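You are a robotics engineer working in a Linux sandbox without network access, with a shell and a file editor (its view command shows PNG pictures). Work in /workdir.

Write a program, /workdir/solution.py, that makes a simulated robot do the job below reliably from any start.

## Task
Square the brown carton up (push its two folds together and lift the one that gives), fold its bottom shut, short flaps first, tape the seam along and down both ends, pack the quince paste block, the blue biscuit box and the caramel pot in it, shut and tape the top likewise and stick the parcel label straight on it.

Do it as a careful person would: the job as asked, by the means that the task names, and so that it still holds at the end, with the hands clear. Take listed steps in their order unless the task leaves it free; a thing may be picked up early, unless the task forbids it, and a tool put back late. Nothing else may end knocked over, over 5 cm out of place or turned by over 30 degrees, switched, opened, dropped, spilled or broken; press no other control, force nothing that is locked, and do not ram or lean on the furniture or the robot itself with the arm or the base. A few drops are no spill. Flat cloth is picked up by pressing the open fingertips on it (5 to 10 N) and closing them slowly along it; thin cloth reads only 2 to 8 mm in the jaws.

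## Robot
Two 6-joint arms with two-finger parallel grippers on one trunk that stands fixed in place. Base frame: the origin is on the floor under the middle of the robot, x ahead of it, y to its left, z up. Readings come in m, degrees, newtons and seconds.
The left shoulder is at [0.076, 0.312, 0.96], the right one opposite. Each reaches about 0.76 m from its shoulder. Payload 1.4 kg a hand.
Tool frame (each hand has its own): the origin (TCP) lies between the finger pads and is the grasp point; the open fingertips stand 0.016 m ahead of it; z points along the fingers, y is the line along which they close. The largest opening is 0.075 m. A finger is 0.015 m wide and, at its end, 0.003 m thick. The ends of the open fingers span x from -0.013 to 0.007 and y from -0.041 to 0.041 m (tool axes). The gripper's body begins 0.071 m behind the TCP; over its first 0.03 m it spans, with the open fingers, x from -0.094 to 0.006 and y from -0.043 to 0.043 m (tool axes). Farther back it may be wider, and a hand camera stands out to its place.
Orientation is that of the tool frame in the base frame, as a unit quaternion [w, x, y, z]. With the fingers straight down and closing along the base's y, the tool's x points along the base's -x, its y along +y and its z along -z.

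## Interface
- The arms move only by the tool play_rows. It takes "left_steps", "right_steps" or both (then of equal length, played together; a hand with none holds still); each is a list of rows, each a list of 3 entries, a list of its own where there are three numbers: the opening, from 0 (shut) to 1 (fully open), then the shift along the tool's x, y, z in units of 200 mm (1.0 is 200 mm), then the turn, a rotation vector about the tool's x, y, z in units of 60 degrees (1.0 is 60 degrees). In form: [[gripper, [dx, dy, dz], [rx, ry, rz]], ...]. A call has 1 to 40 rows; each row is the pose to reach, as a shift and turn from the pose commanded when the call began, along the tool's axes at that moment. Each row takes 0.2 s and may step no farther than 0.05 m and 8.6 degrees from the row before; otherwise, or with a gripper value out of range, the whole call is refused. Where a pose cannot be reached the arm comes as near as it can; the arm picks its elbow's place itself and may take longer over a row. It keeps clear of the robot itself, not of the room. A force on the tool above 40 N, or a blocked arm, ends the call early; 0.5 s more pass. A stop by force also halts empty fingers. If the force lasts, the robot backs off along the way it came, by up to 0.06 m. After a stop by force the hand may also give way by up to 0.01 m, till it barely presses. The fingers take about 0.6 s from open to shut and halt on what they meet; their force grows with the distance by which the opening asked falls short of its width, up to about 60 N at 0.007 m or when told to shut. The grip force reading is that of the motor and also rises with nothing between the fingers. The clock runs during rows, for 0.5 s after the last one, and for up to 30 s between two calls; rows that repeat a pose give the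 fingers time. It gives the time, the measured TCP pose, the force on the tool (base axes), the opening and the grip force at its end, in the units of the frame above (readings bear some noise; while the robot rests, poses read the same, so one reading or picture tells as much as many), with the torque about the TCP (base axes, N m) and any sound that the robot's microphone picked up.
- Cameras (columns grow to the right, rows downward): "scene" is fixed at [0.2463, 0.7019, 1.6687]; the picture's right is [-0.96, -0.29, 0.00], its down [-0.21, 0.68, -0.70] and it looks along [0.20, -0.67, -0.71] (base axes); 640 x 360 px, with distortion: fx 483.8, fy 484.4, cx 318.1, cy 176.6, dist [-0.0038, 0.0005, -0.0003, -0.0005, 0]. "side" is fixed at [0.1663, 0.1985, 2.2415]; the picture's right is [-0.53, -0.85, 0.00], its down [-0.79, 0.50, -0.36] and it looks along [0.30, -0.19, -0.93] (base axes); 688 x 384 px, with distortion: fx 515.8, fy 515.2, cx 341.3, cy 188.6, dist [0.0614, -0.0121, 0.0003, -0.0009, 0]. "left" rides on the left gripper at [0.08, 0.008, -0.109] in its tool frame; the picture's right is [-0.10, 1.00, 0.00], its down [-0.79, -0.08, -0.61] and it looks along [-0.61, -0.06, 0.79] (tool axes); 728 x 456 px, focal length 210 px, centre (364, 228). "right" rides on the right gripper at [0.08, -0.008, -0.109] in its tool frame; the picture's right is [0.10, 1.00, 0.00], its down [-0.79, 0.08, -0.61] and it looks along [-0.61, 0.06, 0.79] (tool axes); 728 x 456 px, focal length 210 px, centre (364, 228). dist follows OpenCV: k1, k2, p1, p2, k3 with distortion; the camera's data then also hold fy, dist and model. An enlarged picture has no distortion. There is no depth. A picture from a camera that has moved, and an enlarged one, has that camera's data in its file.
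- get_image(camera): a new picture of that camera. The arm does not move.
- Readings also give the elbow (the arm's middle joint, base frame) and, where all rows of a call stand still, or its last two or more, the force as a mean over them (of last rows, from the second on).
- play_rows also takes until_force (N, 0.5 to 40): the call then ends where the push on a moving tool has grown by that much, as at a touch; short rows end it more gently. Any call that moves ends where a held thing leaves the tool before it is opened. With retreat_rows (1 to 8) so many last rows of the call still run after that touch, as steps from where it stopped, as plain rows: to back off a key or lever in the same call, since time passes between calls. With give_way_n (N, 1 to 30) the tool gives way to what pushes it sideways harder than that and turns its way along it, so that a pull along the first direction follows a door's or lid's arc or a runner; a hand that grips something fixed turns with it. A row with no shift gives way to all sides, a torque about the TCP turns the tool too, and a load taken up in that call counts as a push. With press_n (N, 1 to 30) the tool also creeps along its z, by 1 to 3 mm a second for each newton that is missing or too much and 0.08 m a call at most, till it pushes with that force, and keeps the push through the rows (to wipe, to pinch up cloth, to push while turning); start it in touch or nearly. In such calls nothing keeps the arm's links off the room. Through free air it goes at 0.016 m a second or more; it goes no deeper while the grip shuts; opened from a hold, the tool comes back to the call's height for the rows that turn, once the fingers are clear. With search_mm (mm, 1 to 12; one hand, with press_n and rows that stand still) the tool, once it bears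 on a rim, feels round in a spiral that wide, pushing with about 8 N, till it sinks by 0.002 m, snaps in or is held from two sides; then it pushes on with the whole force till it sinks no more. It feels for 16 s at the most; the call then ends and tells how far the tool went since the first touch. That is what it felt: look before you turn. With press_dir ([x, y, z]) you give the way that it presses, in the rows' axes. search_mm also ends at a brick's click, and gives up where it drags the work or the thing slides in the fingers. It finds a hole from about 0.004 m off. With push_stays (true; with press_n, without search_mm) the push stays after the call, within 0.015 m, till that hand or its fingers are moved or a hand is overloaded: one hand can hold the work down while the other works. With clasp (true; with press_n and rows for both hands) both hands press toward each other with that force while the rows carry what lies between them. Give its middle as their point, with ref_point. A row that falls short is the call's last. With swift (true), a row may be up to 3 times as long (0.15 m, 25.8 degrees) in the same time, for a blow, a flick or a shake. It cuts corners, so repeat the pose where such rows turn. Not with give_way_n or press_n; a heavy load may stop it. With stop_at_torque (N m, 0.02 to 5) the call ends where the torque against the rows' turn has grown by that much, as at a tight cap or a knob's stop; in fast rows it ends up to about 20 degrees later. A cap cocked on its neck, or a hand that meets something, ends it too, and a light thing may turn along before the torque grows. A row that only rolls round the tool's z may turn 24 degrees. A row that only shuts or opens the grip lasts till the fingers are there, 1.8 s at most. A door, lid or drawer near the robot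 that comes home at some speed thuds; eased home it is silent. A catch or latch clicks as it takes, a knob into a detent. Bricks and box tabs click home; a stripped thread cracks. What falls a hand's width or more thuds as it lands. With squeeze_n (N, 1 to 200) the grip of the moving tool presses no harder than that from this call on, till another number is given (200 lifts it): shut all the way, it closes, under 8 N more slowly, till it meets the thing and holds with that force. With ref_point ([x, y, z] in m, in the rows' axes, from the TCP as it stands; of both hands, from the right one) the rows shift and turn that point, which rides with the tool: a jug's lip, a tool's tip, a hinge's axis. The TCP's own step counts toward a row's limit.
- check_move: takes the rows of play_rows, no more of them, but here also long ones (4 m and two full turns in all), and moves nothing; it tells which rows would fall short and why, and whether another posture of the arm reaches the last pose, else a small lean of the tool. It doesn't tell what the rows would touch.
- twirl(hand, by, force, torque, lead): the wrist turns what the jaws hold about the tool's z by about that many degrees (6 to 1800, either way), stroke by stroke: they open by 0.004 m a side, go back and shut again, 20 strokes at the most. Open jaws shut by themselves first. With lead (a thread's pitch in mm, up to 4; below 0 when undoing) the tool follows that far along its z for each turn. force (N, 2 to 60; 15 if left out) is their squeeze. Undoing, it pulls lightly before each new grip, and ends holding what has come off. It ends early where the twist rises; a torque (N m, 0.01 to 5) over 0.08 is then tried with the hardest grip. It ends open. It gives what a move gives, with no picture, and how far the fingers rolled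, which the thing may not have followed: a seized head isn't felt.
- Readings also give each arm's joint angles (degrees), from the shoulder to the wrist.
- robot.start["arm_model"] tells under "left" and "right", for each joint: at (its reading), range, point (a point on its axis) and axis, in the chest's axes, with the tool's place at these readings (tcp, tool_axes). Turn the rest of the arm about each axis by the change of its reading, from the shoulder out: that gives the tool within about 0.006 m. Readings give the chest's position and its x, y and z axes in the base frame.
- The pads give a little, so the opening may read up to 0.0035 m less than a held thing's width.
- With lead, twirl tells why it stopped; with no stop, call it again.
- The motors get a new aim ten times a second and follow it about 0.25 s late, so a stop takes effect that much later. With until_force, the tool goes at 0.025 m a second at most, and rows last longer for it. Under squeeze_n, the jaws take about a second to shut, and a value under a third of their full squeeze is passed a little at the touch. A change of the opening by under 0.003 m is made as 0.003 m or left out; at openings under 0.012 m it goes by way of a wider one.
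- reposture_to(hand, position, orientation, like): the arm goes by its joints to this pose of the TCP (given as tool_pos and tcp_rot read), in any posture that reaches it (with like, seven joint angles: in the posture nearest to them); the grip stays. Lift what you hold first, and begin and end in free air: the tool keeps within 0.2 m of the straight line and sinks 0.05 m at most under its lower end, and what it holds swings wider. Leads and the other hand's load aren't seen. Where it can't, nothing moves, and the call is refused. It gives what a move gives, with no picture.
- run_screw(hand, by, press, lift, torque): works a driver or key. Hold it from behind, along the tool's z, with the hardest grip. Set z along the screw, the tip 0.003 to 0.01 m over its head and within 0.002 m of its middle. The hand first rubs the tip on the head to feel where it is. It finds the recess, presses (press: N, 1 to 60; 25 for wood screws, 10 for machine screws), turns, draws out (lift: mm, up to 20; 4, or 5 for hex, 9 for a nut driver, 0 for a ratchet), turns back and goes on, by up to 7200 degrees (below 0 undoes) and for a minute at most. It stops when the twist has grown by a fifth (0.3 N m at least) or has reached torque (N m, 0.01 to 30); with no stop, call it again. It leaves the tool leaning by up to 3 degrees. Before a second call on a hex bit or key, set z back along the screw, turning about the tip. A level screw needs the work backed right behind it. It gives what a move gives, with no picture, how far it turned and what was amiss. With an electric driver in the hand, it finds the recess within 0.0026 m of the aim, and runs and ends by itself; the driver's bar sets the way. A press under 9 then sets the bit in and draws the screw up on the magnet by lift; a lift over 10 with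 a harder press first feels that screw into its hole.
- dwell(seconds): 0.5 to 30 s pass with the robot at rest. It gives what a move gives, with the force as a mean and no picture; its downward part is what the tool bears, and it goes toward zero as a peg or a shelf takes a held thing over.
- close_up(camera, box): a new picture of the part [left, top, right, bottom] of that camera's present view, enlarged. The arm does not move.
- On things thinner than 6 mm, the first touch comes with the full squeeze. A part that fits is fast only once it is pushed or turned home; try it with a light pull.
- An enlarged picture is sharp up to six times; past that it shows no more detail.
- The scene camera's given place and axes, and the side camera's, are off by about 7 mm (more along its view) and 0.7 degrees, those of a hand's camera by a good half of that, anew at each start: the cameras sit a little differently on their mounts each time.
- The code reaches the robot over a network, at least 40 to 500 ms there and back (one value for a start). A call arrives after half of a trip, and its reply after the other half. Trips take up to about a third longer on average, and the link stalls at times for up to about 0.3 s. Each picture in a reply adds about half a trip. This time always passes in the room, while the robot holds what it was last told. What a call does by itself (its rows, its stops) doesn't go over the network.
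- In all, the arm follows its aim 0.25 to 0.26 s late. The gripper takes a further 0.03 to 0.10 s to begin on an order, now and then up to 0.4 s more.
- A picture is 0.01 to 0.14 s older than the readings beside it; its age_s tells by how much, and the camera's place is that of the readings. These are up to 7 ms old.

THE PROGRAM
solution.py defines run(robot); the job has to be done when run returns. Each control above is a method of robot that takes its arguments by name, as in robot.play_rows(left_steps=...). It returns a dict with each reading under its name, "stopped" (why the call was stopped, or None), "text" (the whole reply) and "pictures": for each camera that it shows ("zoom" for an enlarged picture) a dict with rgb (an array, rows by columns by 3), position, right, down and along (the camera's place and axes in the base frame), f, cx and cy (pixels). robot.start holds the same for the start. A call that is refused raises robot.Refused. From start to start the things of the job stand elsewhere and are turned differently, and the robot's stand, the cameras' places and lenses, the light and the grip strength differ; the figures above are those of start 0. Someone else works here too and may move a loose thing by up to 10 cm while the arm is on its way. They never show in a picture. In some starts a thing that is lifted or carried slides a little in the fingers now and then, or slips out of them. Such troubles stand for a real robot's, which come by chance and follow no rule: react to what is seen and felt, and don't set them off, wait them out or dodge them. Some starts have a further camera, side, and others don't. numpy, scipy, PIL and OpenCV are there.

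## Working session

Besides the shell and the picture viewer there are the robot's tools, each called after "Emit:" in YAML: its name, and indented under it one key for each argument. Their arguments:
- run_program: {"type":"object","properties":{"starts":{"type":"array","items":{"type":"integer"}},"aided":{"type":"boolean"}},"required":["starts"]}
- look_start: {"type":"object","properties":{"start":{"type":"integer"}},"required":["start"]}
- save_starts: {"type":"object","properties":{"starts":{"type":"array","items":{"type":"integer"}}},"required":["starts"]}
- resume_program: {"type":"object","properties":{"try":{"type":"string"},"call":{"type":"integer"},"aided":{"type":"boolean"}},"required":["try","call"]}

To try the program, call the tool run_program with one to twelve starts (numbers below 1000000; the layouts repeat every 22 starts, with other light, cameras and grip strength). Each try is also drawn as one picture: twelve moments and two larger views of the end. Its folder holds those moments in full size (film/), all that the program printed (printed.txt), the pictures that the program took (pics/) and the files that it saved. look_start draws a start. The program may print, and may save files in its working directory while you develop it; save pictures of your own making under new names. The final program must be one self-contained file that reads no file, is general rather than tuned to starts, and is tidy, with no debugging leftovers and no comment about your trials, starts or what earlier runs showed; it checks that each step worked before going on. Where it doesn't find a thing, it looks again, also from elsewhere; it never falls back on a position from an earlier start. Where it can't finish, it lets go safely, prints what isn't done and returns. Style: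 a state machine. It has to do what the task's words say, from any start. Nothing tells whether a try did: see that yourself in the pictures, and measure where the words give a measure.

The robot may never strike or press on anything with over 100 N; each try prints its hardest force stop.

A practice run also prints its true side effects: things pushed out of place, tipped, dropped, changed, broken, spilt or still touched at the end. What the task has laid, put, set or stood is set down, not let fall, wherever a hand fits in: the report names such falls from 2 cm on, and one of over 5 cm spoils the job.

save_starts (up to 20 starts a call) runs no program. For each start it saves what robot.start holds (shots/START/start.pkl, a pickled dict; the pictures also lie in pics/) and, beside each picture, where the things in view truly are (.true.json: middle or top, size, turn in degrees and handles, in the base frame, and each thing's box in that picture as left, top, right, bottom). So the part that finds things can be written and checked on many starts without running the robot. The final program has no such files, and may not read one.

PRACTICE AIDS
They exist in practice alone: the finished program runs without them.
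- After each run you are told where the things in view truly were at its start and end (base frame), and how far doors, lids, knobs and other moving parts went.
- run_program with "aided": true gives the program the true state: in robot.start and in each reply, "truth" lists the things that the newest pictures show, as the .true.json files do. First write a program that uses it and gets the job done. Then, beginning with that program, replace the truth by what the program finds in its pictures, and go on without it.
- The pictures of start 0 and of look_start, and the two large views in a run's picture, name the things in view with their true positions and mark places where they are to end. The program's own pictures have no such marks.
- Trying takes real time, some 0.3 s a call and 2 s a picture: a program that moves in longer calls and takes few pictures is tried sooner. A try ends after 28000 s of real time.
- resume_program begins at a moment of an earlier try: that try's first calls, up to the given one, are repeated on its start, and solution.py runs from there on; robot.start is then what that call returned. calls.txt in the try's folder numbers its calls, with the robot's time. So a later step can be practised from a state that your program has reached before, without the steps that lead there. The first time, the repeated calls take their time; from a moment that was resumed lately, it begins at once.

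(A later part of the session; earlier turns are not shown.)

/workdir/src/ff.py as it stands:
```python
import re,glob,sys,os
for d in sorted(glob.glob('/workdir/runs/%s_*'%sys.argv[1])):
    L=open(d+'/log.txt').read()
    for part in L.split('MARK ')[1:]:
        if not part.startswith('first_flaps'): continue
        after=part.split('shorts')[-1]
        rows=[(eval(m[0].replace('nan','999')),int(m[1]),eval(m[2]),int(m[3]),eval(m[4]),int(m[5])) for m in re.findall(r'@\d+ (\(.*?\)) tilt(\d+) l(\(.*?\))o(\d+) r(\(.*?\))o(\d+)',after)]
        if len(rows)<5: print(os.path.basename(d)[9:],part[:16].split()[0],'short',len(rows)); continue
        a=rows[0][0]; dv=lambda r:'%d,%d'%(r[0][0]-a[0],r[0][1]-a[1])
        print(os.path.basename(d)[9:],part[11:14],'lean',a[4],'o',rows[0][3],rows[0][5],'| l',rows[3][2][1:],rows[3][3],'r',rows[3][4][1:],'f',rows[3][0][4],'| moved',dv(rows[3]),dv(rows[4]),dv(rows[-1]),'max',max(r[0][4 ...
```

```bash
cd /workdir/src; python3 ff.py 159
```

```text
111 103 lean 39 o 26 26 | l (-60, 1) 20 r (-61, 9) f 51 | moved -6,0 -6,0 -7,-1 max 90 end (50, 87, 0, 86)
111 409 lean 30 o 39 38 | l (-58, 3) 21 r (-58, 10) f 51 | moved -3,0 -3,0 -5,0 max 90 end (49, 87, -8, 86)
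165 138 lean 41 o 20 20 | l (-74, 5) 20 r (-73, 10) f 50 | moved -4,-1 -4,-1 -4,-3 max 90 end (50, 86, 0, 87)
165 447 lean 35 o 33 30 | l (-70, 6) 20 r (-72, 12) f 51 | moved -2,-1 -2,-1 -3,-1 max 90 end (49, 87, -7, 86)
176 118 lean 33 o 34 36 | l (-67, 3) 20 r (-68, 12) f 51 | moved -5,0 -5,0 -7,-3 max 90 end (50, 87, 0, 86)
176 460 lean 39 o 18 20 | l (-71, 5) 21 r (-73, 9) f 50 | moved -4,-1 -4,-1 -4,-2 max 90 end (49, 87, -8, 87)
214 171 lean 35 o 29 29 | l (-59, 4) 20 r (-59, 10) f 51 | moved -6,0 -6,0 -7,-2 max 90 end (50, 87, 0, 86)
214 442 lean 30 o 40 38 | l (-57, 4) 19 r (-57, 11) f 51 | moved -2,0 -2,0 -4,-1 max 90 end (49, 87, -7, 86)
220 123 lean 33 o 38 40 | l (-75, 5) 20 r (-75, 9) f 51 | moved -6,-1 -6,-1 -7,-2 max 90 end (50, 87, 0, 87)
220 393 lean 42 o 20 19 | l (-73, 4) 20 r (-78, 8) f 50 | moved -3,-2 -3,-2 -3,-2 max 90 end (50, 87, -7, 87)
221 104 lean 44 o 26 27 | l (-62, 2) 20 r (-67, 10) f 51 | moved -5,-2 -5,-2 -8,-1 max 90 end (50, 87, 0, 87)
221 371 lean 35 o 36 36 | l (-64, 3) 18 r (-68, 8) f 51 | moved -3,-1 -3,-1 -4,-2 max 90 end (50, 87, -8, 86)
222 152 lean 42 o 18 19 | l (-63, 4) 20 r (-65, 8) f 51 | moved -5,-2 -5,-2 -4,-3 max 90 end (51, 86, 0, 88)
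222 432 lean 40 o 19 20 | l (-60, 3) 18 r (-63, 8) f 51 | moved -2,0 -2,0 -4,0 max 90 end (50, 87, -8, 86)
223 144 lean 43 o 19 19 | l (-61, 3) 19 r (-64, 10) f 51 | moved -5,-1 -5,-1 -8,-1 max 90 end (50, 86, 0, 87)
223 461 lean 42 o 19 19 | l (-60, 5) 19 r (-65, 10) f 50 | moved -4,-1 -4,-1 -4,-1 max 90 end (49, 87, -7, 87)
224 146 lean 42 o 21 20 | l (-62, 5) 20 r (-60, 7) f 50 | moved -5,0 -5,0 -4,-1 max 90 end (50, 86, 0, 87)
224 419 lean 41 o 19 20 | l (-59, 5) 19 r (-60, 7) f 50 | moved -4,0 -4,-1 -6,-1 max 90 end (49, 87, -6, 87)
225 158 lean 43 o 19 18 | l (-71, 5) 18 r (-75, 8) f 51 | moved -6,-2 -6,-1 -7,-3 max 90 end (50, 86, 0, 88)
225 467 lean 32 o 36 35 | l (-72, 6) 21 r (-73, 9) f 51 | moved -3,0 -3,0 -4,-1 max 90 end (50, 87, -7, 86)
226 119 lean 32 o 43 43 | l (-64, 3) 20 r (-64, 9) f 51 | moved -7,0 -7,0 -10,-1 max 90 end (50, 86, 0, 87)
226 375 lean 29 o 40 43 | l (-66, 5) 18 r (-65, 9) f 51 | moved -4,-1 -4,-1 -4,-1 max 90 end (50, 87, -7, 87)
227 136 lean 27 o 30 32 | l (-83, 3) 20 r (-76, 4) f 49 | moved -6,-1 -22,12 -17,-97 max 55 end (25, 78, 0, 88)
227 200 lean 25 o 60 60 | l (-73, 4) 19 r (-71, 4) f 43 | moved 1,-1 -3,-2 -6,-2 max 90 end (50, 85, 0, 88)
227 523 lean 39 o 23 20 | l (-75, 4) 20 r (-76, 5) f 49 | moved -5,-1 -5,-1 -7,-1 max 90 end (49, 87, -4, 87)
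```

```bash
cd /workdir/src; ls; wc -l *.py | tail -30; grep -n "def fold_first_flaps" -A110 i_flaps.py
```

```text
a_geometry.py
b_rig.py
c_models.py
d_vision.py
devtools.py
e_survey.py
ed.py
ends.py
f_scene.py
fake.py
ff.py
g_goods.py
h_square.py
i_flaps.py
j_tape.py
j_z_gun.py
k_pack.py
l_label.py
lint.py
mc.py
mk.py
off.py
plan.py
v.py
x1.py
x10.py
x11.py
x2.py
x3.py
x4.py
x5.py
x6.py
x7.py
x8.py
x9.py
xs.py
xt.py
z_job.py
    44 fake.py
    10 ff.py
   342 g_goods.py
   184 h_square.py
   193 i_flaps.py
   242 j_tape.py
   193 j_z_gun.py
   165 k_pack.py
   109 l_label.py
    25 lint.py
    42 mc.py
    19 mk.py
    98 off.py
    23 plan.py
    11 v.py
    18 x1.py
   118 x10.py
    15 x11.py
    22 x2.py
     7 x3.py
    25 x4.py
    56 x5.py
    14 x6.py
    23 x7.py
    99 x8.py
    19 x9.py
    20 xs.py
    14 xt.py
   209 z_job.py
  3616 total
98:def fold_first_flaps(scene):
99-    """Folds the short flaps, leans the far long flap over them, hands it over to the left fingers and presses it shut."""
100-    rig, W = scene.rig, scene.rim()
101-
102-    def astride(hand, lean, up, x=0.06, force=0.0):
103-        """Narrow jaws keep off the hinge, where a fingertip would jam in the slot beside the short flap."""
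104-        p = -Y * (SHORT + CARD) / 2 + side_of(hand) * x * X + up * (rot(X, -lean) @ Z)
105-        return rig.order(hand, W @ at_point(p, from_end(hand, lean), STRAIGHT_EDGE), -force * Z)
106-
107-    def pressing(a, force=0.0, width=0.022, lean=-6):
108-        """One fingertip lies on the flap, the other is hooked behind its edge; a steep flap jams unless they lean along with it."""
109-        R = rot(X, -lean) @ aim((-1, 0, -1), X)
110-        point = vec(0.006, -np.sign(R[1, 1]) * width / 2, 0.016)
111-        return rig.order("left", W @ at_point(on_flap(-Y, a, 0.05) + 0.03 * X, R, point), force * (0.3 * cosd(a) * W[:3, 1] - Z), point)
112-    if half_folded(scene):
113-        arrive(scene, {h: 0.06 for h in HANDS}, **{h: astride(h, max(12, scene.box[4]), 0.085) for h in HANDS})
114-    else:
115-        fold_short_flaps(scene)
116-    rig.go(*[{**{h: astride(h, lean, up, force=5) for h in HANDS}, "width": {h: width for h in HANDS}}
117-             for lean, up, width in ((max(28, scene.box[4]), -0.006, 0.035), (48, 0.008, 0.02))], step=0.008, turn=4)
118-    rig.move("right", astride("right", 50, 0.016), width=0, step=0.008, squeeze_n=25)
119-    rig.jaws(right=0)
120-    if rig.opening("right") < 0.001:
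121-        raise Trouble("the long flap is not in the jaws")
122-    rig.move("right", astride("right", 52, 0.016, force=6), step=0.008)
123-    rig.move("left", astride("left", 48, 0.022, 0.07), astride("left", 46, 0.04, 0.135), step=0.01)
124-    over = shifted(pressing(46, 0, 0.036), 0.012 * Z)
125-    rig.move("left", shifted(astride("left", 30, 0.045, 0.135), 0.04 * Z), shifted(over, 0.03 * Z), over, width=0.036, step=0.02)
126-    rig.settle(left=over)
127-    rig.go({"left": pressing(48, 2, 0.036)}, {"left": pressing(50, 3), "width": {"left": 0.022}}, {"left": pressing(52, 9)}, step=0.006)
128-    rig.jaws(right=0.02)
129-    rig.move("right", astride("right", 52, 0.045, 0.135), shifted(astride("right", 40, 0.045, 0.14), 0.05 * Z), step=0.01)
130-    if apply(inv(W) @ rig.tool("left"), STRAIGHT_EDGE)[2] < -0.008:
131-        raise Trouble("the fingers have slid off the long flap")
132-    rig.go(*[{"left": pressing(a, force, width, lean), "width": {"left": width}} for a, force, width, lean in
133-             ((60, 9, 0.022, 4), (72, 9, 0.022, 17), (80, 10, 0.03, 12), (90, 14, 0.03, -3))], step=0.008, turn=4)
134-    rig.wait(3)
135-    rig.move("left", pressing(85, 0, 0.036), pressing(55, 0, 0.036), shifted(pressing(45, 0, 0.036), 0.06 * Z), width=0.036, step=0.012)
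136-    scene.box[4:] = ONE_FOLDED
137-
138-
139-def flap_pinch(a):
140-    """The right hand's pose on the left long flap, which leans by this angle."""
141-    return turned(pose((-0.085, 0.072, 0.04), lean_axes(40, 0, 180)), X, a, vec(0, 0.072, 0))
142-
143-
144-def on_left_flap(a, lean=0.0):
145-    """The left hand over that flap: one fingertip lies on it, the other is hooked behind its edge."""
146-    return at_point(on_flap(Y, a, 0.05) + 0.01 * X, rot(X, lean) @ aim(toward(-35, 47), -Z), HOOKING_TIP)
147-
148-
149-def slide_way(scene, spot):
150-    """The carton's poses on its way to a spot; it goes sideways and turns where it is nearest to the robot."""
151-    here, change = scene.box[:3], spot - scene.box[:3]
152-    ahead, aside = ((0, 0, 0.25, 1), (0, 0.3, 1, 1)) if change[0] > 0 else ((0, 0.75, 1, 1), (0, 0, 0.7, 1))
153-    return [rim_frame(here + change * [np.interp(s, (0, 0.2, 0.8, 1), shares) for shares in (ahead, aside, aside)], scene.legs)
154-            for s in np.linspace(0.1, 1, 10)]
155-
156-
157-def carry_by_flap(scene, spot, G):
158-    """Slides and turns the carton to a spot with the grip G on the upright long flap on its left, and keeps hold of that."""
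159-    rig, W, goal = scene.rig, scene.rim(), rim_frame(spot, scene.legs)
160-    before = rig.eased("right", W @ G @ pose(-0.075 * Z))
161-    rig.travel({"right": 0.04}, right=[rig.eased("right", shifted(before, 0.05 * Z)), before])
162-    scene.confirm_carton(["right"])
163-    rig.move("right", W @ G, step=0.015)
164-    rig.settle(right=W @ G)
165-    rig.jaws(40, right=0)
166-    if rig.opening("right") < 0.001:
167-        raise Trouble("the flap is not in the jaws")
168-    rig.move("right", *[T @ G for T in slide_way(scene, spot)], step=0.02, turn=6, carrying=True)
169-    rig.settle(right=goal @ G)
170-    scene.box = vec(*spot, *scene.box[3:])
171-
172-
173-def fold_second_long_flap(scene):
174-    """Leans the flap that the right hand holds, hands it over to the left fingers and presses it shut."""
175-    rig, W = scene.rig, scene.rim()
176-
177-    def pressing(a, force=0.0, lean=-10.0, up=0.0):
178-        return rig.order("left", shifted(W @ on_left_flap(a, lean), up * Z), -force * Z, HOOKING_TIP)
179-    rig.move("right", *[rig.order("right", W @ flap_pinch(a), -min(8, 4 + a / 8) * Z) for a in np.linspace(scene.box[6], 42, 6)], step=0.01, turn=4)
180-    slid = apply(rig.tool("right") @ inv(flap_pinch(0)), on_flap(Y, 0, 0.05)) - apply(W, on_flap(Y, 41, 0.05))
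181-    print('slid', fm(1000 * slid))
182-    W = shifted(W, (slid @ W[:3, 1]) * W[:3, 1])
183-    over = pressing(41, up=slid[2] + 0.016)
184-    rig.travel({"left": 0.036}, left=[rig.eased("left", shifted(over, 0.06 * Z - 0.03 * W[:3, 0] + 0.03 * W[:3, 1])), over])
185-    rig.settle(left=over)
186-    rig.move("left", pressing(41, 2), pressing(45, 10), step=0.008)
187-    rig.move("right", W @ flap_pinch(42), step=0.01)
188-    rig.jaws(right=0.014)
189-    rig.move("right", *[rig.eased("right", W @ shifted(flap_pinch(41), d)) for d in (vec(-0.025, -0.004, 0.008), vec(-0.06, -0.015, 0.025), vec(-0.06, -0.05, 0.07))], step=0.012)
190-    rig.move("left", pressing(52, 10, -2), pressing(63, 9, 8), pressing(76, 9, 5), pressing(90, 13, 0), step=0.008, turn=4)
191-    rig.wait(3)
192-    rig.move("left", pressing(85, 0, 0), pressing(55, 0, 0), pressing(45, 0, 0, 0.06), step=0.012)
193-    scene.box[4:] = FOLDED
```

```bash
cd /workdir/src; sed -n 1,97p i_flaps.py; cat xs.py; cat ff.py; cat mk.py
```

```text
# ================================================================ folding the flaps
# All in the rim frame. A flap's angle is 0 upright and 90 shut; let go, it springs back by nearly half.

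HOOKING_TIP = STRAIGHT_EDGE + 0.018 * Y


def lean_axes(along, across, camera):
    """Fingers that point down, leaning along and across the seam, with the camera at this heading."""
    return aim(vec(math.tan(math.radians(along)), math.tan(math.radians(across)), -1), toward(camera))


def flap_normal(out, a):
    return cosd(a) * out + sind(a) * Z


def on_flap(out, a, along, off=0.0):
    """A point off the outer face of the flap on the side `out`, so far along from its hinge."""
    hinge = out * (LONG + CARD) / 2 - 0.004 * Z if out[0] else out * (SHORT + CARD) / 2
    return hinge + along * (cosd(a) * Z - sind(a) * out) + (CARD / 2 + off) * flap_normal(out, a)


def from_end(hand, lean):
    s = side_of(hand)
    return rot(X, -lean) @ aim((-s * sind(60), 0, -cosd(60)), s * X)


def arrive(scene, widths, **poses):
    """Brings the hands down to their poses, making sure on the way that the carton is still in its place."""
    rig = scene.rig
    rig.travel(widths, **{h: [rig.eased(h, shifted(T, up * Z)) for up in (0.1, 0.06)] for h, T in poses.items()})
    scene.confirm_carton(list(poses))
    poses = {h: rig.eased(h, T) for h, T in poses.items()}
    rig.go(poses, step=0.015)
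    rig.settle(**poses)


def bend_outward(scene, flaps, most, forces):
    """Each hand pushes a flap outward, against the other's push; flaps gives for each its side, its angle and the hand's axes."""
    rig, W = scene.rig, scene.rim()

    def bending(share, off=0.0, force=0.0, up=0.0):
        stage = {}
        for h, (out, first, R) in flaps.items():
            a = first - share * (first + most)
            T = at_point(on_flap(out, a, 0.054, -0.009 - off) + up * Z, R)
            stage[h] = rig.order(h, W @ T, force * W[:3, :3] @ flap_normal(out, a - 12 * sind(2 * a)))
        return stage
    arrive(scene, {h: 0 for h in HANDS}, **bending(0, 0.02))
    rig.go(*[bending(s, 0, np.interp(s, (0, 0.2, 1), forces)) for s in np.linspace(0, 1, 7)], step=0.008)
    rig.go(bending(0.8), bending(0.45), bending(0.35, 0.005, up=0.07), step=0.012)


def spread_long_flaps(scene):
    """A long flap that leans inward would bar the short ones' way. The hands lean apart to keep clear of each other."""
    lean = np.interp(scene.box[4] + scene.box[6], (6, 16), (42, 50))
    bend_outward(scene, {"left": (-Y, scene.box[4], lean_axes(-lean, 2, 0)), "right": (Y, scene.box[6], lean_axes(lean, -10, 180))}, 25, (2, 3, 4))
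    scene.box[[4, 6]] = -3


def flare_short_flaps(scene):
    """Makes room for the hand that packs."""
    bend_outward(scene, {h: (side_of(h) * X, scene.box[6 - side_of(h)], lean_axes(-17 * side_of(h), -20, 90 + 16 * side_of(h))) for h in HANDS},
                 78, (2, 4, 5))
    scene.box[[5, 7]] = -34


def fold_short_flaps(scene):
    """The inner finger of each hand folds a short flap; the jaws end astride the far long flap."""
    rig, W = scene.rig, scene.rim()
    first = {"left": scene.box[5], "right": scene.box[7]}

    def folding(share, off=0.0, push=1.0):
        stage = {}
        for h in HANDS:
            out, R, a = side_of(h) * X, from_end(h, 15), first[h] + share * (105 - first[h])
            point = vec(np.interp(a, (20, 60), (-0.011, 0.006)), np.sign(R[1, 1]) * 0.039, 0.016)
            T = W @ at_point(on_flap(out, a, np.interp(a, (0, 30, 90), (0.052, 0.058, 0.048)), off) - 0.034 * Y, R, point)
            force = push * np.interp(a, (first[h], first[h] + 15, 105), (2, 4.5, 5.5))
            stage[h] = rig.order(h, T, -force * W[:3, :3] @ flap_normal(out, a - 15 * sind(2 * min(a, 90))), point)
        return stage
    arrive(scene, {h: 0.075 for h in HANDS}, **folding(0, 0.02, 0))
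    scene.box[[5, 7]] = 30
    rig.go(*map(folding, np.linspace(0, 1, 10)), step=0.008, turn=4, squeeze_n=20)
    heights = [apply(inv(W) @ rig.tool(h), STRAIGHT_EDGE)[2] for h in HANDS]
    print('   shorts', fm(1000 * np.array(heights)))
    if max(heights) > 0.03:
        raise Trouble("a short flap doesn't go down")
    scene.box[[5, 7]] = 84


def half_folded(scene):
    """Whether the short flaps have been folded already."""
    return min(scene.box[[5, 7]]) > 45


import builtins
def run(robot):
    scene,rig,extra=begin(robot)
    rig.note(robot.start)
    scene.box[:3]=(0.421,0.012,89); scene.box[4]=0
    def now(tag):
        rig.robot.fresh={}; rig.zoom(scene.overview,scene.rim()[:3,3],0.2); rig.look('right')
        t,z,tilt=true_box(rig.robot.fresh,scene.box[2]); F=inv(placed(t[0],t[1],z,t[2]))
        builtins.print(tag,fm(t*(1000,1000,1,1,1,1,1,1)),'tilt%.0f'%tilt,*[h[0]+fm(1000*apply(F@rig.tool(h),STRAIGHT_EDGE))+'o%.0f'%(1000*rig.opening(h))+fm(rig.now[h+'_wrist_force']) for h in HANDS])
    globals()["arrive"]=lambda *a,**k:rig.width.update(left=.075,right=.075)
    _play=Rig.play; n=[391]
    def play(self,paths,widths=None,*a,**k):
        n[0]+=1
        if n[0]<=392:
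            for h,p in paths.items(): rig.cmd[h],rig.sent[h],rig.width[h]=p[-1],rig.command(h,p[-1]),widths[h][-1]
        else: _play(self,paths,widths,*a,**k)
        now(n[0])
    Rig.play=play
    try: fold_first_flaps(scene)
    except Trouble as e: builtins.print(e)
import re,glob,sys,os
for d in sorted(glob.glob('/workdir/runs/%s_*'%sys.argv[1])):
    L=open(d+'/log.txt').read()
    for part in L.split('MARK ')[1:]:
        if not part.startswith('first_flaps'): continue
        after=part.split('shorts')[-1]
        rows=[(eval(m[0].replace('nan','999')),int(m[1]),eval(m[2]),int(m[3]),eval(m[4]),int(m[5])) for m in re.findall(r'@\d+ (\(.*?\)) tilt(\d+) l(\(.*?\))o(\d+) r(\(.*?\))o(\d+)',after)]
        if len(rows)<5: print(os.path.basename(d)[9:],part[:16].split()[0],'short',len(rows)); continue
        a=rows[0][0]; dv=lambda r:'%d,%d'%(r[0][0]-a[0],r[0][1]-a[1])
        print(os.path.basename(d)[9:],part[11:14],'lean',a[4],'o',rows[0][3],rows[0][5],'| l',rows[3][2][1:],rows[3][3],'r',rows[3][4][1:],'f',rows[3][0][4],'| moved',dv(rows[3]),dv(rows[4]),dv(rows[-1]),'max',max(r[0][4] for r in rows),'end',rows[-1][0][4:])
import zlib, sys, pickle, base64, glob, os, io
exp=sys.argv[1]; res=''
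if len(sys.argv)>2:
    a=sys.argv[2].split(':'); run=glob.glob(f'/workdir/runs/{int(a[0]):03d}_'+('start'+a[1] if len(a)>1 else '*'))[0]
    m=pickle.load(open(run+'/marks.pkl','rb'))[sys.argv[3]]
    res=base64.b64encode(m).decode()
    class U(pickle.Unpickler):
        def find_class(s,mod,name):
            try: return super().find_class(mod,name)
            except Exception: return type(name,(),{})
    print('try',os.path.basename(run),'call',U(io.BytesIO(zlib.decompress(m))).load()['n'])
os.chdir('/workdir/src')
s=''.join(open(p).read() for p in sorted(glob.glob('?_*.py')))
if exp!='final': s+=open('devtools.py').read()+f'\nRESUME={res!r}\n'+open(exp).read()+'STOP_AT=%r;TRACE=%r\n'%(os.environ.get('STOP','').split(','),os.environ.get('TRACE','').split(','))
else:
    import re
    s=re.sub(r"(?m)^ *(print\('.*|print\(\)|self\.share = .*)\n",'',s)
compile(s,'solution.py','exec')
open('/workdir/solution.py','w').write(s)
```

```bash
cd /workdir/src; cat b_rig.py; python3 ff.py 159 | tail -8
```

```text
# ================================================================ moving the arms


class Rig:
    """Both arms, moved by the poses that the hands truly have in the base frame."""

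    def __init__(self, robot):
        self.robot, self.now, self.heard = robot, {}, []
        self.note(robot.start)
        self.cameras = list(robot.start["pictures"])
        self.offset = {h: np.zeros(6) for h in HANDS}           # true joint angles less their readings
        self.shift = {h: np.zeros(3) for h in HANDS}            # true places of the arms' feet less the given ones
        self.mount = {c: np.eye(4) for c in self.cameras}       # corrections of the cameras' places
        self.sent = {h: self.read_pose(h) for h in HANDS}       # the commanded pose, as the robot has it
        self.cmd = dict(self.sent)                              # the same, as a true pose
        self.width = {h: min(0.075, self.opening(h)) for h in HANDS}
        self.load = {h: None for h in HANDS}
        self.astray = set(HANDS)
        self.table_tones = {c: [] for c in self.cameras}

    # ---- readings

    def note(self, reply):
        self.now.update({k: v for k, v in reply.items() if k != "pictures"})
        self.heard += re.findall(r"rip|snap|thud", " ".join(re.findall(r"heard.*", reply["text"])))
        return reply

    def joints(self, hand):
        return np.delete(self.now[hand + "_joint angles"], 2)

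    def opening(self, hand):
        return self.now[hand + "_opening"]

    def read_pose(self, hand):
        return pose(self.now[hand + "_tool_pos"], forward(hand, self.joints(hand))[:3, :3])

    def hand_at(self, hand, true_angles):
        points, _, T = chain(hand, true_angles)
        arm, shift = points[3] - points[1], self.shift[hand]
        return shifted(T, shift - np.interp(norm(arm), STRETCHED, FADING) * (shift @ unit(arm)) * unit(arm))

    def true_pose(self, hand, q):
        return self.hand_at(hand, q + self.offset[hand] + sag(hand, q))

    def tool(self, hand):
        """Where the hand truly is."""
        q = self.joints(hand)
        strain = np.clip(inverse(hand, self.sent[hand]) - q, -30, 30)
        return self.true_pose(hand, q - strain * GEAR_GIVE / MOTOR_GIVE)

    # ---- from true poses to commands

    def motors(self, hand, T):
        q = inverse(hand, T, self.shift[hand])
        return q - self.offset[hand] - sag(hand, q)

    def room(self, hand, T):
        """Degrees left to the nearest joint limit."""
        q = self.motors(hand, T)
        return float(np.minimum(q - LIMITS[:, 0], LIMITS[:, 1] - q).min())

    def eased(self, hand, T, point=TIP, margin=3.0):
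        """The reachable pose that has the point where T has it and is turned least from T."""
        if self.room(hand, T) >= margin:
            return T
        low, high, goal = LIMITS[:, 0] + margin, LIMITS[:, 1] - margin, apply(T, point)
        start = np.clip(self.motors(hand, T), low + 0.1, high - 0.1)
        error = self.offset[hand] + sag(hand, start)

        def misfit(q):
            S = self.hand_at(hand, q + error)
            return np.r_[3000 * (apply(S, point) - goal), 40 * (S - T)[:3, :3].ravel()]
        return self.true_pose(hand, least_squares(misfit, start, bounds=(low, high), xtol=1e-4, ftol=1e-5).x)

    def comfort(self, hand, *poses):
        """The least room at these poses; below three degrees it falls with the turn that makes a pose reachable."""
        return min(max(self.room(hand, T), 3 - 3 * angle_between(T, self.eased(hand, T))) for T in poses)

    def order(self, hand, T, force=None, point=TIP, margin=3.0):
        """The command that makes the soft arm rest at T, bearing its load, while its point pushes with this force."""
        T = self.eased(hand, T, point, margin)
        loads = [l for l in (self.load[hand], None if force is None else (force, point)) if l is not None]
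        if not loads:
            return T
        q = self.motors(hand, T)
        bend = (MOTOR_GIVE + GEAR_GIVE) * sum(levers(hand, q + self.offset[hand], p) @ f for f, p in loads)
        q = q + bend / max(1, abs(bend[1:4].sum()) / MOST_BEND)
        return self.true_pose(hand, np.clip(q, LIMITS[:, 0] + 1, LIMITS[:, 1] - 1))

    def command(self, hand, T):
        return forward(hand, self.motors(hand, self.eased(hand, T, margin=0.5)))

    # ---- moves

    def play(self, paths, widths=None, carrying=False, **options):
        """Plays a list of poses for each hand, one a row; a stop, a shortfall or the loss of what is carried is trouble."""
        count = max(len(p) for p in paths.values())
        plan = []
        for i in range(count):
            row = {}
            for h, path in paths.items():
                T = path[min(i, len(path) - 1)]
                w = (widths or {}).get(h, self.width[h])
                row[h] = (T, self.command(h, T), w if np.isscalar(w) else w[min(i, len(w) - 1)])
            plan.append(row)
        while plan:
            plan = self.within_steps(plan)
            part = plan[:40]
            rows = {h + "_steps": [self.row(h, *row[h][1:]) for row in part] for h in part[0]}
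            reply = self.note(self.robot.play_rows(**rows, **options))
            stop = reply["stopped"]
            short = [h for h in HANDS if any(k.startswith(h + " hand out of reach") for k in reply)]
            last = re.search(r"(?:stopped in|arm can:) row (\d+)", reply["text"])
            done = min(int(last.group(1)), len(part)) if last else len(part)
            idle = {h: (self.cmd[h], self.sent[h], self.width[h]) for h in HANDS if h not in part[0]}
            for h, reached in part[done - 1].items():
                self.cmd[h], self.sent[h], self.width[h] = reached
            for h in HANDS if stop else short:      # a stop takes the force off both hands, also off one that stood still
                self.sent[h], self.cmd[h] = self.read_pose(h), self.true_pose(h, self.joints(h))
                self.astray.add(h)
            if short:
                raise Trouble(f"the {short[0]} hand can't get there")
            if stop and (carrying or "left the tool" not in stop):
                raise Trouble(stop)
            plan = [{**idle, **row} for row in plan[done - 1:]] if stop else plan[done:]

    def within_steps(self, plan):
        """Adds rows where a step would be too long."""
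        at, out = {h: (self.cmd[h], self.sent[h]) for h in plan[0]}, []
        for row in plan:
            n = self.steps({h: at[h][1] for h in row}, {h: row[h][1] for h in row}, 0.049, 8.4)
            out += [{h: (blend(at[h][0], T, k / n), blend(at[h][1], S, k / n), w) for h, (T, S, w) in row.items()} for k in range(1, n)]
            out.append(row)
            at = row
        return out

    def row(self, hand, S, width):
        D = inv(self.sent[hand]) @ S
        return [float(np.clip(width / 0.075, 0, 1)), (D[:3, 3] / 0.2).tolist(), (rotvec(D[:3, :3]) / 60).tolist()]

    @staticmethod
    def steps(at, to, step, turn):
        return max(1, math.ceil(max(max(norm(to[h][:3, 3] - at[h][:3, 3]) / step, angle_between(at[h], to[h]) / turn) for h in to)))

    def go(self, *stages, step=0.03, turn=7.0, widths=None, **options):
        """Moves in straight lines through stages, each {hand: pose}, with "width": {hand: w} to work the jaws along."""
        hands = [h for h in HANDS if any(h in stage for stage in stages)]
        at, width = {h: self.cmd[h] for h in hands}, {h: (widths or {}).get(h, self.width[h]) for h in hands}
        paths, jaws = {h: [] for h in hands}, {h: [] for h in hands}
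        for stage in stages:
            to = {h: stage.get(h, at[h]) for h in hands}
            n = self.steps(at, to, step, turn)
            for h in hands:
                w = stage.get("width", {}).get(h, width[h])
                paths[h] += [blend(at[h], to[h], k / n) for k in range(1, n + 1)]
                jaws[h] += list(np.linspace(width[h], w, n + 1)[1:])
                width[h] = w
            at = to
        self.play(paths, jaws, **options)

    def move(self, hand, *poses, width=None, **options):
        self.go(*({hand: T} for T in poses), widths=None if width is None else {hand: width}, **options)

    def swing(self, hand, targets, step=0.04, turn=7.5):
        """Rows that go by the joints from the commanded pose through the targets."""
        path, a = [], self.motors(hand, self.cmd[hand])
        for B in targets:
            b, share = self.motors(hand, self.eased(hand, B, margin=0.5)), np.linspace(0, 1, 21)
            fine = [self.true_pose(hand, a + (b - a) * s) for s in share]
            cost = np.cumsum([0] + [max(norm(P[:3, 3] - Q[:3, 3]) / step, angle_between(P, Q) / turn) for P, Q in zip(fine, fine[1:])])
            marks = np.linspace(0, cost[-1], max(1, math.ceil(cost[-1])) + 1)[1:]
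            path += [self.true_pose(hand, a + (b - a) * s) for s in np.interp(marks, cost, share)]
            a = b
        return path

    def travel(self, widths=None, carrying=False, **ways):
        """Moves the named hands through free air, by their joints, to a pose or through a list of them."""
        for h in self.astray & set(ways):
            self.sync(h)
        self.play({h: self.swing(h, w if isinstance(w, list) else [w]) for h, w in ways.items()}, widths, carrying)

    def sync(self, hand):
        """An absolute move to where the hand is meant to be, after which the commanded pose is known again."""
        q = np.clip(self.motors(hand, self.cmd[hand]), LIMITS[:, 0] + 2, LIMITS[:, 1] - 2)
        S = forward(hand, q)
        x, y, z, w = Rotation.from_matrix(S[:3, :3]).as_quat()
        try:
            self.note(self.robot.reposture_to(hand=hand, position=S[:3, 3].tolist(), orientation=[w, x, y, z], like=np.insert(q, 2, 0).tolist()))
        except self.robot.Refused:
            return
        self.sent[hand], self.cmd[hand] = S, self.true_pose(hand, q)
        self.astray.discard(hand)

    def settle(self, point=TIP, within=0.002, **goals):
        """Adds to the command what the joints' friction has left undone."""
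        for _ in range(3):
            off = {h: apply(T, point) - apply(self.tool(h), point) for h, T in goals.items()}
            stage = {h: shifted(self.cmd[h], d) for h, d in off.items() if within < norm(d) < 0.025}
            if not stage:
                break
            self.go(stage)

    def jaws(self, squeeze=None, rows=2, **widths):
        self.play({h: [self.cmd[h]] * rows for h in widths}, widths, **({"squeeze_n": squeeze} if squeeze else {}))

    def wait(self, seconds):
        self.note(self.robot.dwell(seconds=seconds))

    # ---- pictures

    def view(self, reply, camera, name):
        view = View(reply["pictures"][name], camera)
        if camera in HANDS:
            view.joints = self.joints(camera)
            view.seat = inv(forward(camera, view.joints)) @ view.T
        view.T = (self.tool(camera) if camera in HANDS else np.eye(4)) @ self.mount[camera] @ view.seat
        if name == camera and len(self.table_tones[camera]) < 9:
            self.table_tones[camera].append(table_tone(view.rgb))
        view.colours = colours_of(view.rgb, np.median(self.table_tones[camera], axis=0))
        return view

    def look(self, camera):
        return self.view(self.note(self.robot.get_image(camera=camera)), camera, camera)

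    def zoom(self, whole, point, radius):
        """An enlarged picture of the part of a view that shows a ball."""
        height, width = whole.colours.shape
        half = min(0.5, radius / norm(point - whole.T[:3, 3]) * whole.f[1] / height) * vec(width, height)
        middle = np.clip(whole.project(point), half, vec(width, height) - half)
        reply = self.robot.close_up(camera=whole.camera, box=[*(middle - half).tolist(), *(middle + half).tolist()])
        return self.view(self.note(reply), whole.camera, "zoom")
224 419 lean 41 o 19 20 | l (-59, 5) 19 r (-60, 7) f 50 | moved -4,0 -4,-1 -6,-1 max 90 end (49, 87, -6, 87)
225 158 lean 43 o 19 18 | l (-71, 5) 18 r (-75, 8) f 51 | moved -6,-2 -6,-1 -7,-3 max 90 end (50, 86, 0, 88)
225 467 lean 32 o 36 35 | l (-72, 6) 21 r (-73, 9) f 51 | moved -3,0 -3,0 -4,-1 max 90 end (50, 87, -7, 86)
226 119 lean 32 o 43 43 | l (-64, 3) 20 r (-64, 9) f 51 | moved -7,0 -7,0 -10,-1 max 90 end (50, 86, 0, 87)
226 375 lean 29 o 40 43 | l (-66, 5) 18 r (-65, 9) f 51 | moved -4,-1 -4,-1 -4,-1 max 90 end (50, 87, -7, 87)
227 136 lean 27 o 30 32 | l (-83, 3) 20 r (-76, 4) f 49 | moved -6,-1 -22,12 -17,-97 max 55 end (25, 78, 0, 88)
227 200 lean 25 o 60 60 | l (-73, 4) 19 r (-71, 4) f 43 | moved 1,-1 -3,-2 -6,-2 max 90 end (50, 85, 0, 88)
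227 523 lean 39 o 23 20 | l (-75, 4) 20 r (-76, 5) f 49 | moved -5,-1 -5,-1 -7,-1 max 90 end (49, 87, -4, 87)
```

```bash
cd /workdir/src; python3 ff.py 159; awk '/MARK first_flaps136/,/MARK second_flap/' /workdir/runs/159_start227/log.txt | cut -c1-220 | head -70
```

```text
111 103 lean 39 o 26 26 | l (-60, 1) 20 r (-61, 9) f 51 | moved -6,0 -6,0 -7,-1 max 90 end (50, 87, 0, 86)
111 409 lean 30 o 39 38 | l (-58, 3) 21 r (-58, 10) f 51 | moved -3,0 -3,0 -5,0 max 90 end (49, 87, -8, 86)
165 138 lean 41 o 20 20 | l (-74, 5) 20 r (-73, 10) f 50 | moved -4,-1 -4,-1 -4,-3 max 90 end (50, 86, 0, 87)
165 447 lean 35 o 33 30 | l (-70, 6) 20 r (-72, 12) f 51 | moved -2,-1 -2,-1 -3,-1 max 90 end (49, 87, -7, 86)
176 118 lean 33 o 34 36 | l (-67, 3) 20 r (-68, 12) f 51 | moved -5,0 -5,0 -7,-3 max 90 end (50, 87, 0, 86)
176 460 lean 39 o 18 20 | l (-71, 5) 21 r (-73, 9) f 50 | moved -4,-1 -4,-1 -4,-2 max 90 end (49, 87, -8, 87)
214 171 lean 35 o 29 29 | l (-59, 4) 20 r (-59, 10) f 51 | moved -6,0 -6,0 -7,-2 max 90 end (50, 87, 0, 86)
214 442 lean 30 o 40 38 | l (-57, 4) 19 r (-57, 11) f 51 | moved -2,0 -2,0 -4,-1 max 90 end (49, 87, -7, 86)
220 123 lean 33 o 38 40 | l (-75, 5) 20 r (-75, 9) f 51 | moved -6,-1 -6,-1 -7,-2 max 90 end (50, 87, 0, 87)
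220 393 lean 42 o 20 19 | l (-73, 4) 20 r (-78, 8) f 50 | moved -3,-2 -3,-2 -3,-2 max 90 end (50, 87, -7, 87)
221 104 lean 44 o 26 27 | l (-62, 2) 20 r (-67, 10) f 51 | moved -5,-2 -5,-2 -8,-1 max 90 end (50, 87, 0, 87)
221 371 lean 35 o 36 36 | l (-64, 3) 18 r (-68, 8) f 51 | moved -3,-1 -3,-1 -4,-2 max 90 end (50, 87, -8, 86)
222 152 lean 42 o 18 19 | l (-63, 4) 20 r (-65, 8) f 51 | moved -5,-2 -5,-2 -4,-3 max 90 end (51, 86, 0, 88)
222 432 lean 40 o 19 20 | l (-60, 3) 18 r (-63, 8) f 51 | moved -2,0 -2,0 -4,0 max 90 end (50, 87, -8, 86)
223 144 lean 43 o 19 19 | l (-61, 3) 19 r (-64, 10) f 51 | moved -5,-1 -5,-1 -8,-1 max 90 end (50, 86, 0, 87)
223 461 lean 42 o 19 19 | l (-60, 5) 19 r (-65, 10) f 50 | moved -4,-1 -4,-1 -4,-1 max 90 end (49, 87, -7, 87)
224 146 lean 42 o 21 20 | l (-62, 5) 20 r (-60, 7) f 50 | moved -5,0 -5,0 -4,-1 max 90 end (50, 86, 0, 87)
224 419 lean 41 o 19 20 | l (-59, 5) 19 r (-60, 7) f 50 | moved -4,0 -4,-1 -6,-1 max 90 end (49, 87, -6, 87)
225 158 lean 43 o 19 18 | l (-71, 5) 18 r (-75, 8) f 51 | moved -6,-2 -6,-1 -7,-3 max 90 end (50, 86, 0, 88)
225 467 lean 32 o 36 35 | l (-72, 6) 21 r (-73, 9) f 51 | moved -3,0 -3,0 -4,-1 max 90 end (50, 87, -7, 86)
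226 119 lean 32 o 43 43 | l (-64, 3) 20 r (-64, 9) f 51 | moved -7,0 -7,0 -10,-1 max 90 end (50, 86, 0, 87)
226 375 lean 29 o 40 43 | l (-66, 5) 18 r (-65, 9) f 51 | moved -4,-1 -4,-1 -4,-1 max 90 end (50, 87, -7, 87)
227 136 lean 27 o 30 32 | l (-83, 3) 20 r (-76, 4) f 49 | moved -6,-1 -22,12 -17,-97 max 55 end (25, 78, 0, 88)
227 200 lean 25 o 60 60 | l (-73, 4) 19 r (-71, 4) f 43 | moved 1,-1 -3,-2 -6,-2 max 90 end (50, 85, 0, 88)
227 523 lean 39 o 23 20 | l (-75, 4) 20 r (-76, 5) f 49 | moved -5,-1 -5,-1 -7,-1 max 90 end (49, 87, -4, 87)
MARK first_flaps136 t216
  @137 (435,14,92,90,-1,-0,0,0) tilt0 l(141,-88,100)o75 r(-136,-88,102)o75 (2,1,2)
   confirm (-3,1,1) 0.64 (-3,0,1) 0.64
  @142 (435,14,92,90,-1,-0,0,0) tilt0 l(141,-87,46)o75 r(-134,-87,41)o75 (-3,1,2)
  @144 (435,14,92,90,-1,-0,0,0) tilt0 l(140,-87,43)o75 r(-134,-86,42)o75 (-2,0,-0)
  @146 (435,14,92,90,-1,-0,0,0) tilt0 l(140,-88,43)o75 r(-133,-87,46)o75 (0,-0,0)
  @148 (436,15,92,90,-1,117,0,117) tilt0 l(69,-86,-9)o75 r(-69,-88,-2)o74 (1,-0,6)
   shorts (-9,-2)
  @150 (435,15,92,90,27,89,0,91) tilt0 l(64,-86,16)o30 r(-61,-82,15)o32 (1,-1,8)
   [152 play_rows] stopped in row 3 (left hand): the held thing left the tool
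  @153 (430,15,91,90,48,99,0,90) tilt0 l(65,-83,3)o20 r(-61,-75,1)o3 (2,1,5)
  @155 (430,15,91,90,48,99,0,90) tilt0 l(65,-83,3)o20 r(-60,-74,1)o3 (2,-0,6)
  @157 (429,14,91,90,49,99,0,90) tilt0 l(65,-83,3)o20 r(-62,-76,4)o3 (2,1,6)
  @159 (413,27,94,90,49,86,0,90) tilt1 l(121,-75,16)o21 r(-64,-78,3)o3 (1,0,-1)
  @161 (413,27,94,91,49,86,0,90) tilt0 l(16,-52,45)o36 r(-65,-78,4)o3 (-6,2,-2)
  @163 (413,27,94,91,49,86,0,90) tilt0 l(16,-50,49)o36 r(-65,-78,4)o3 (-5,2,-2)
  @165 (413,27,94,91,49,86,0,90) tilt0 l(16,-53,49)o36 r(-65,-78,4)o3 (-3,0,-1)
  @167 (412,27,94,92,50,86,0,90) tilt0 l(15,-56,34)o21 r(-66,-78,4)o3 (2,1,9)
  @169 (409,27,95,92,55,86,0,98) tilt0 l(19,-59,28)o21 r(-67,-83,6)o20 (3,-0,7)
  @171 (413,-70,111,93,25,78,0,88) tilt0 l(115,-76,1)o21 r(-75,-54,82)o20 (0,-0,1)
  @173 (410,-71,112,93,26,78,0,88) tilt0 l(146,-55,-63)o30 r(-77,-56,82)o20 (-3,0,0)
  @176 (418,-82,108,93,25,78,0,88) tilt0 l(110,-82,93)o36 r(-59,-58,82)o20 (-5,1,-1)
   box (418,-82,108,93,25,78,0,88) e (10,4,0,0,1,8,-1,-2)  a0.96
   (wide search 1)
MARK place186 t285
   confirm (-1,-0,-0) 0.89 (-1,-0,-0) 0.89
   box (418,7,90,93,25,78,-0,88) e (8,3,0,0,-1,8,-1,-2)  a0.89
MARK first_flaps200 t326
  @201 (418,7,90,93,25,78,-0,88) tilt0 l(64,-44,138)o60 r(-59,-48,136)o60 (1,0,1)
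   confirm (-0,-0,-0) 0.88 (-0,-0,-0) 0.88
  @206 (418,7,90,93,25,78,-0,88) tilt0 l(63,-43,80)o60 r(-59,-46,82)o60 (0,0,2)
  @208 (418,7,90,93,25,78,-0,88) tilt0 l(63,-43,77)o60 r(-58,-45,76)o60 (2,-1,1)
  @210 (419,6,91,93,43,100,-0,99) tilt0 l(63,-73,4)o19 r(-56,-71,4)o20 (4,-1,3)
  @212 (415,5,90,92,48,100,-0,88) tilt0 l(65,-74,3)o18 r(-55,-72,4)o3 (2,-1,4)
  @214 (415,5,90,92,48,100,-0,88) tilt0 l(65,-74,3)o18 r(-55,-72,4)o3 (2,-0,4)
  @216 (413,5,89,92,50,100,-0,88) tilt0 l(66,-74,3)o18 r(-57,-75,6)o3 (1,-0,4)
  @218 (413,5,89,92,50,85,-0,88) tilt0 l(141,-50,24)o19 r(-57,-74,7)o3 (-0,-0,0)
  @220 (413,5,89,92,50,85,-0,88) tilt0 l(37,-31,54)o36 r(-57,-74,7)o3 (-4,1,0)
  @222 (413,5,89,92,50,85,-0,88) tilt0 l(37,-31,49)o36 r(-57,-74,7)o3 (4,-2,1)
  @224 (412,5,90,92,50,85,-0,88) tilt0 l(36,-35,35)o23 r(-57,-74,7)o3 (4,2,11)
  @226 (411,5,90,92,50,85,-0,97) tilt0 l(36,-35,34)o23 r(-57,-75,5)o20 (1,-0,9)
  @228 (411,5,89,92,50,85,-0,88) tilt0 l(36,-34,35)o23 r(-133,-61,82)o20 (2,1,10)
  @230 (413,5,90,92,90,90,-0,90) tilt0 l(38,-21,6)o30 r(-134,-58,83)o20 (-4,2,14)
  @233 (412,5,90,92,50,85,-0,88) tilt0 l(34,-31,100)o36 r(-134,-59,83)o20 (-2,1,-2)
   box (412,5,90,92,50,85,-0,88) e (8,3,0,0,0,1,-1,-2)  a0.91
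MARK second_flap238 t376
```

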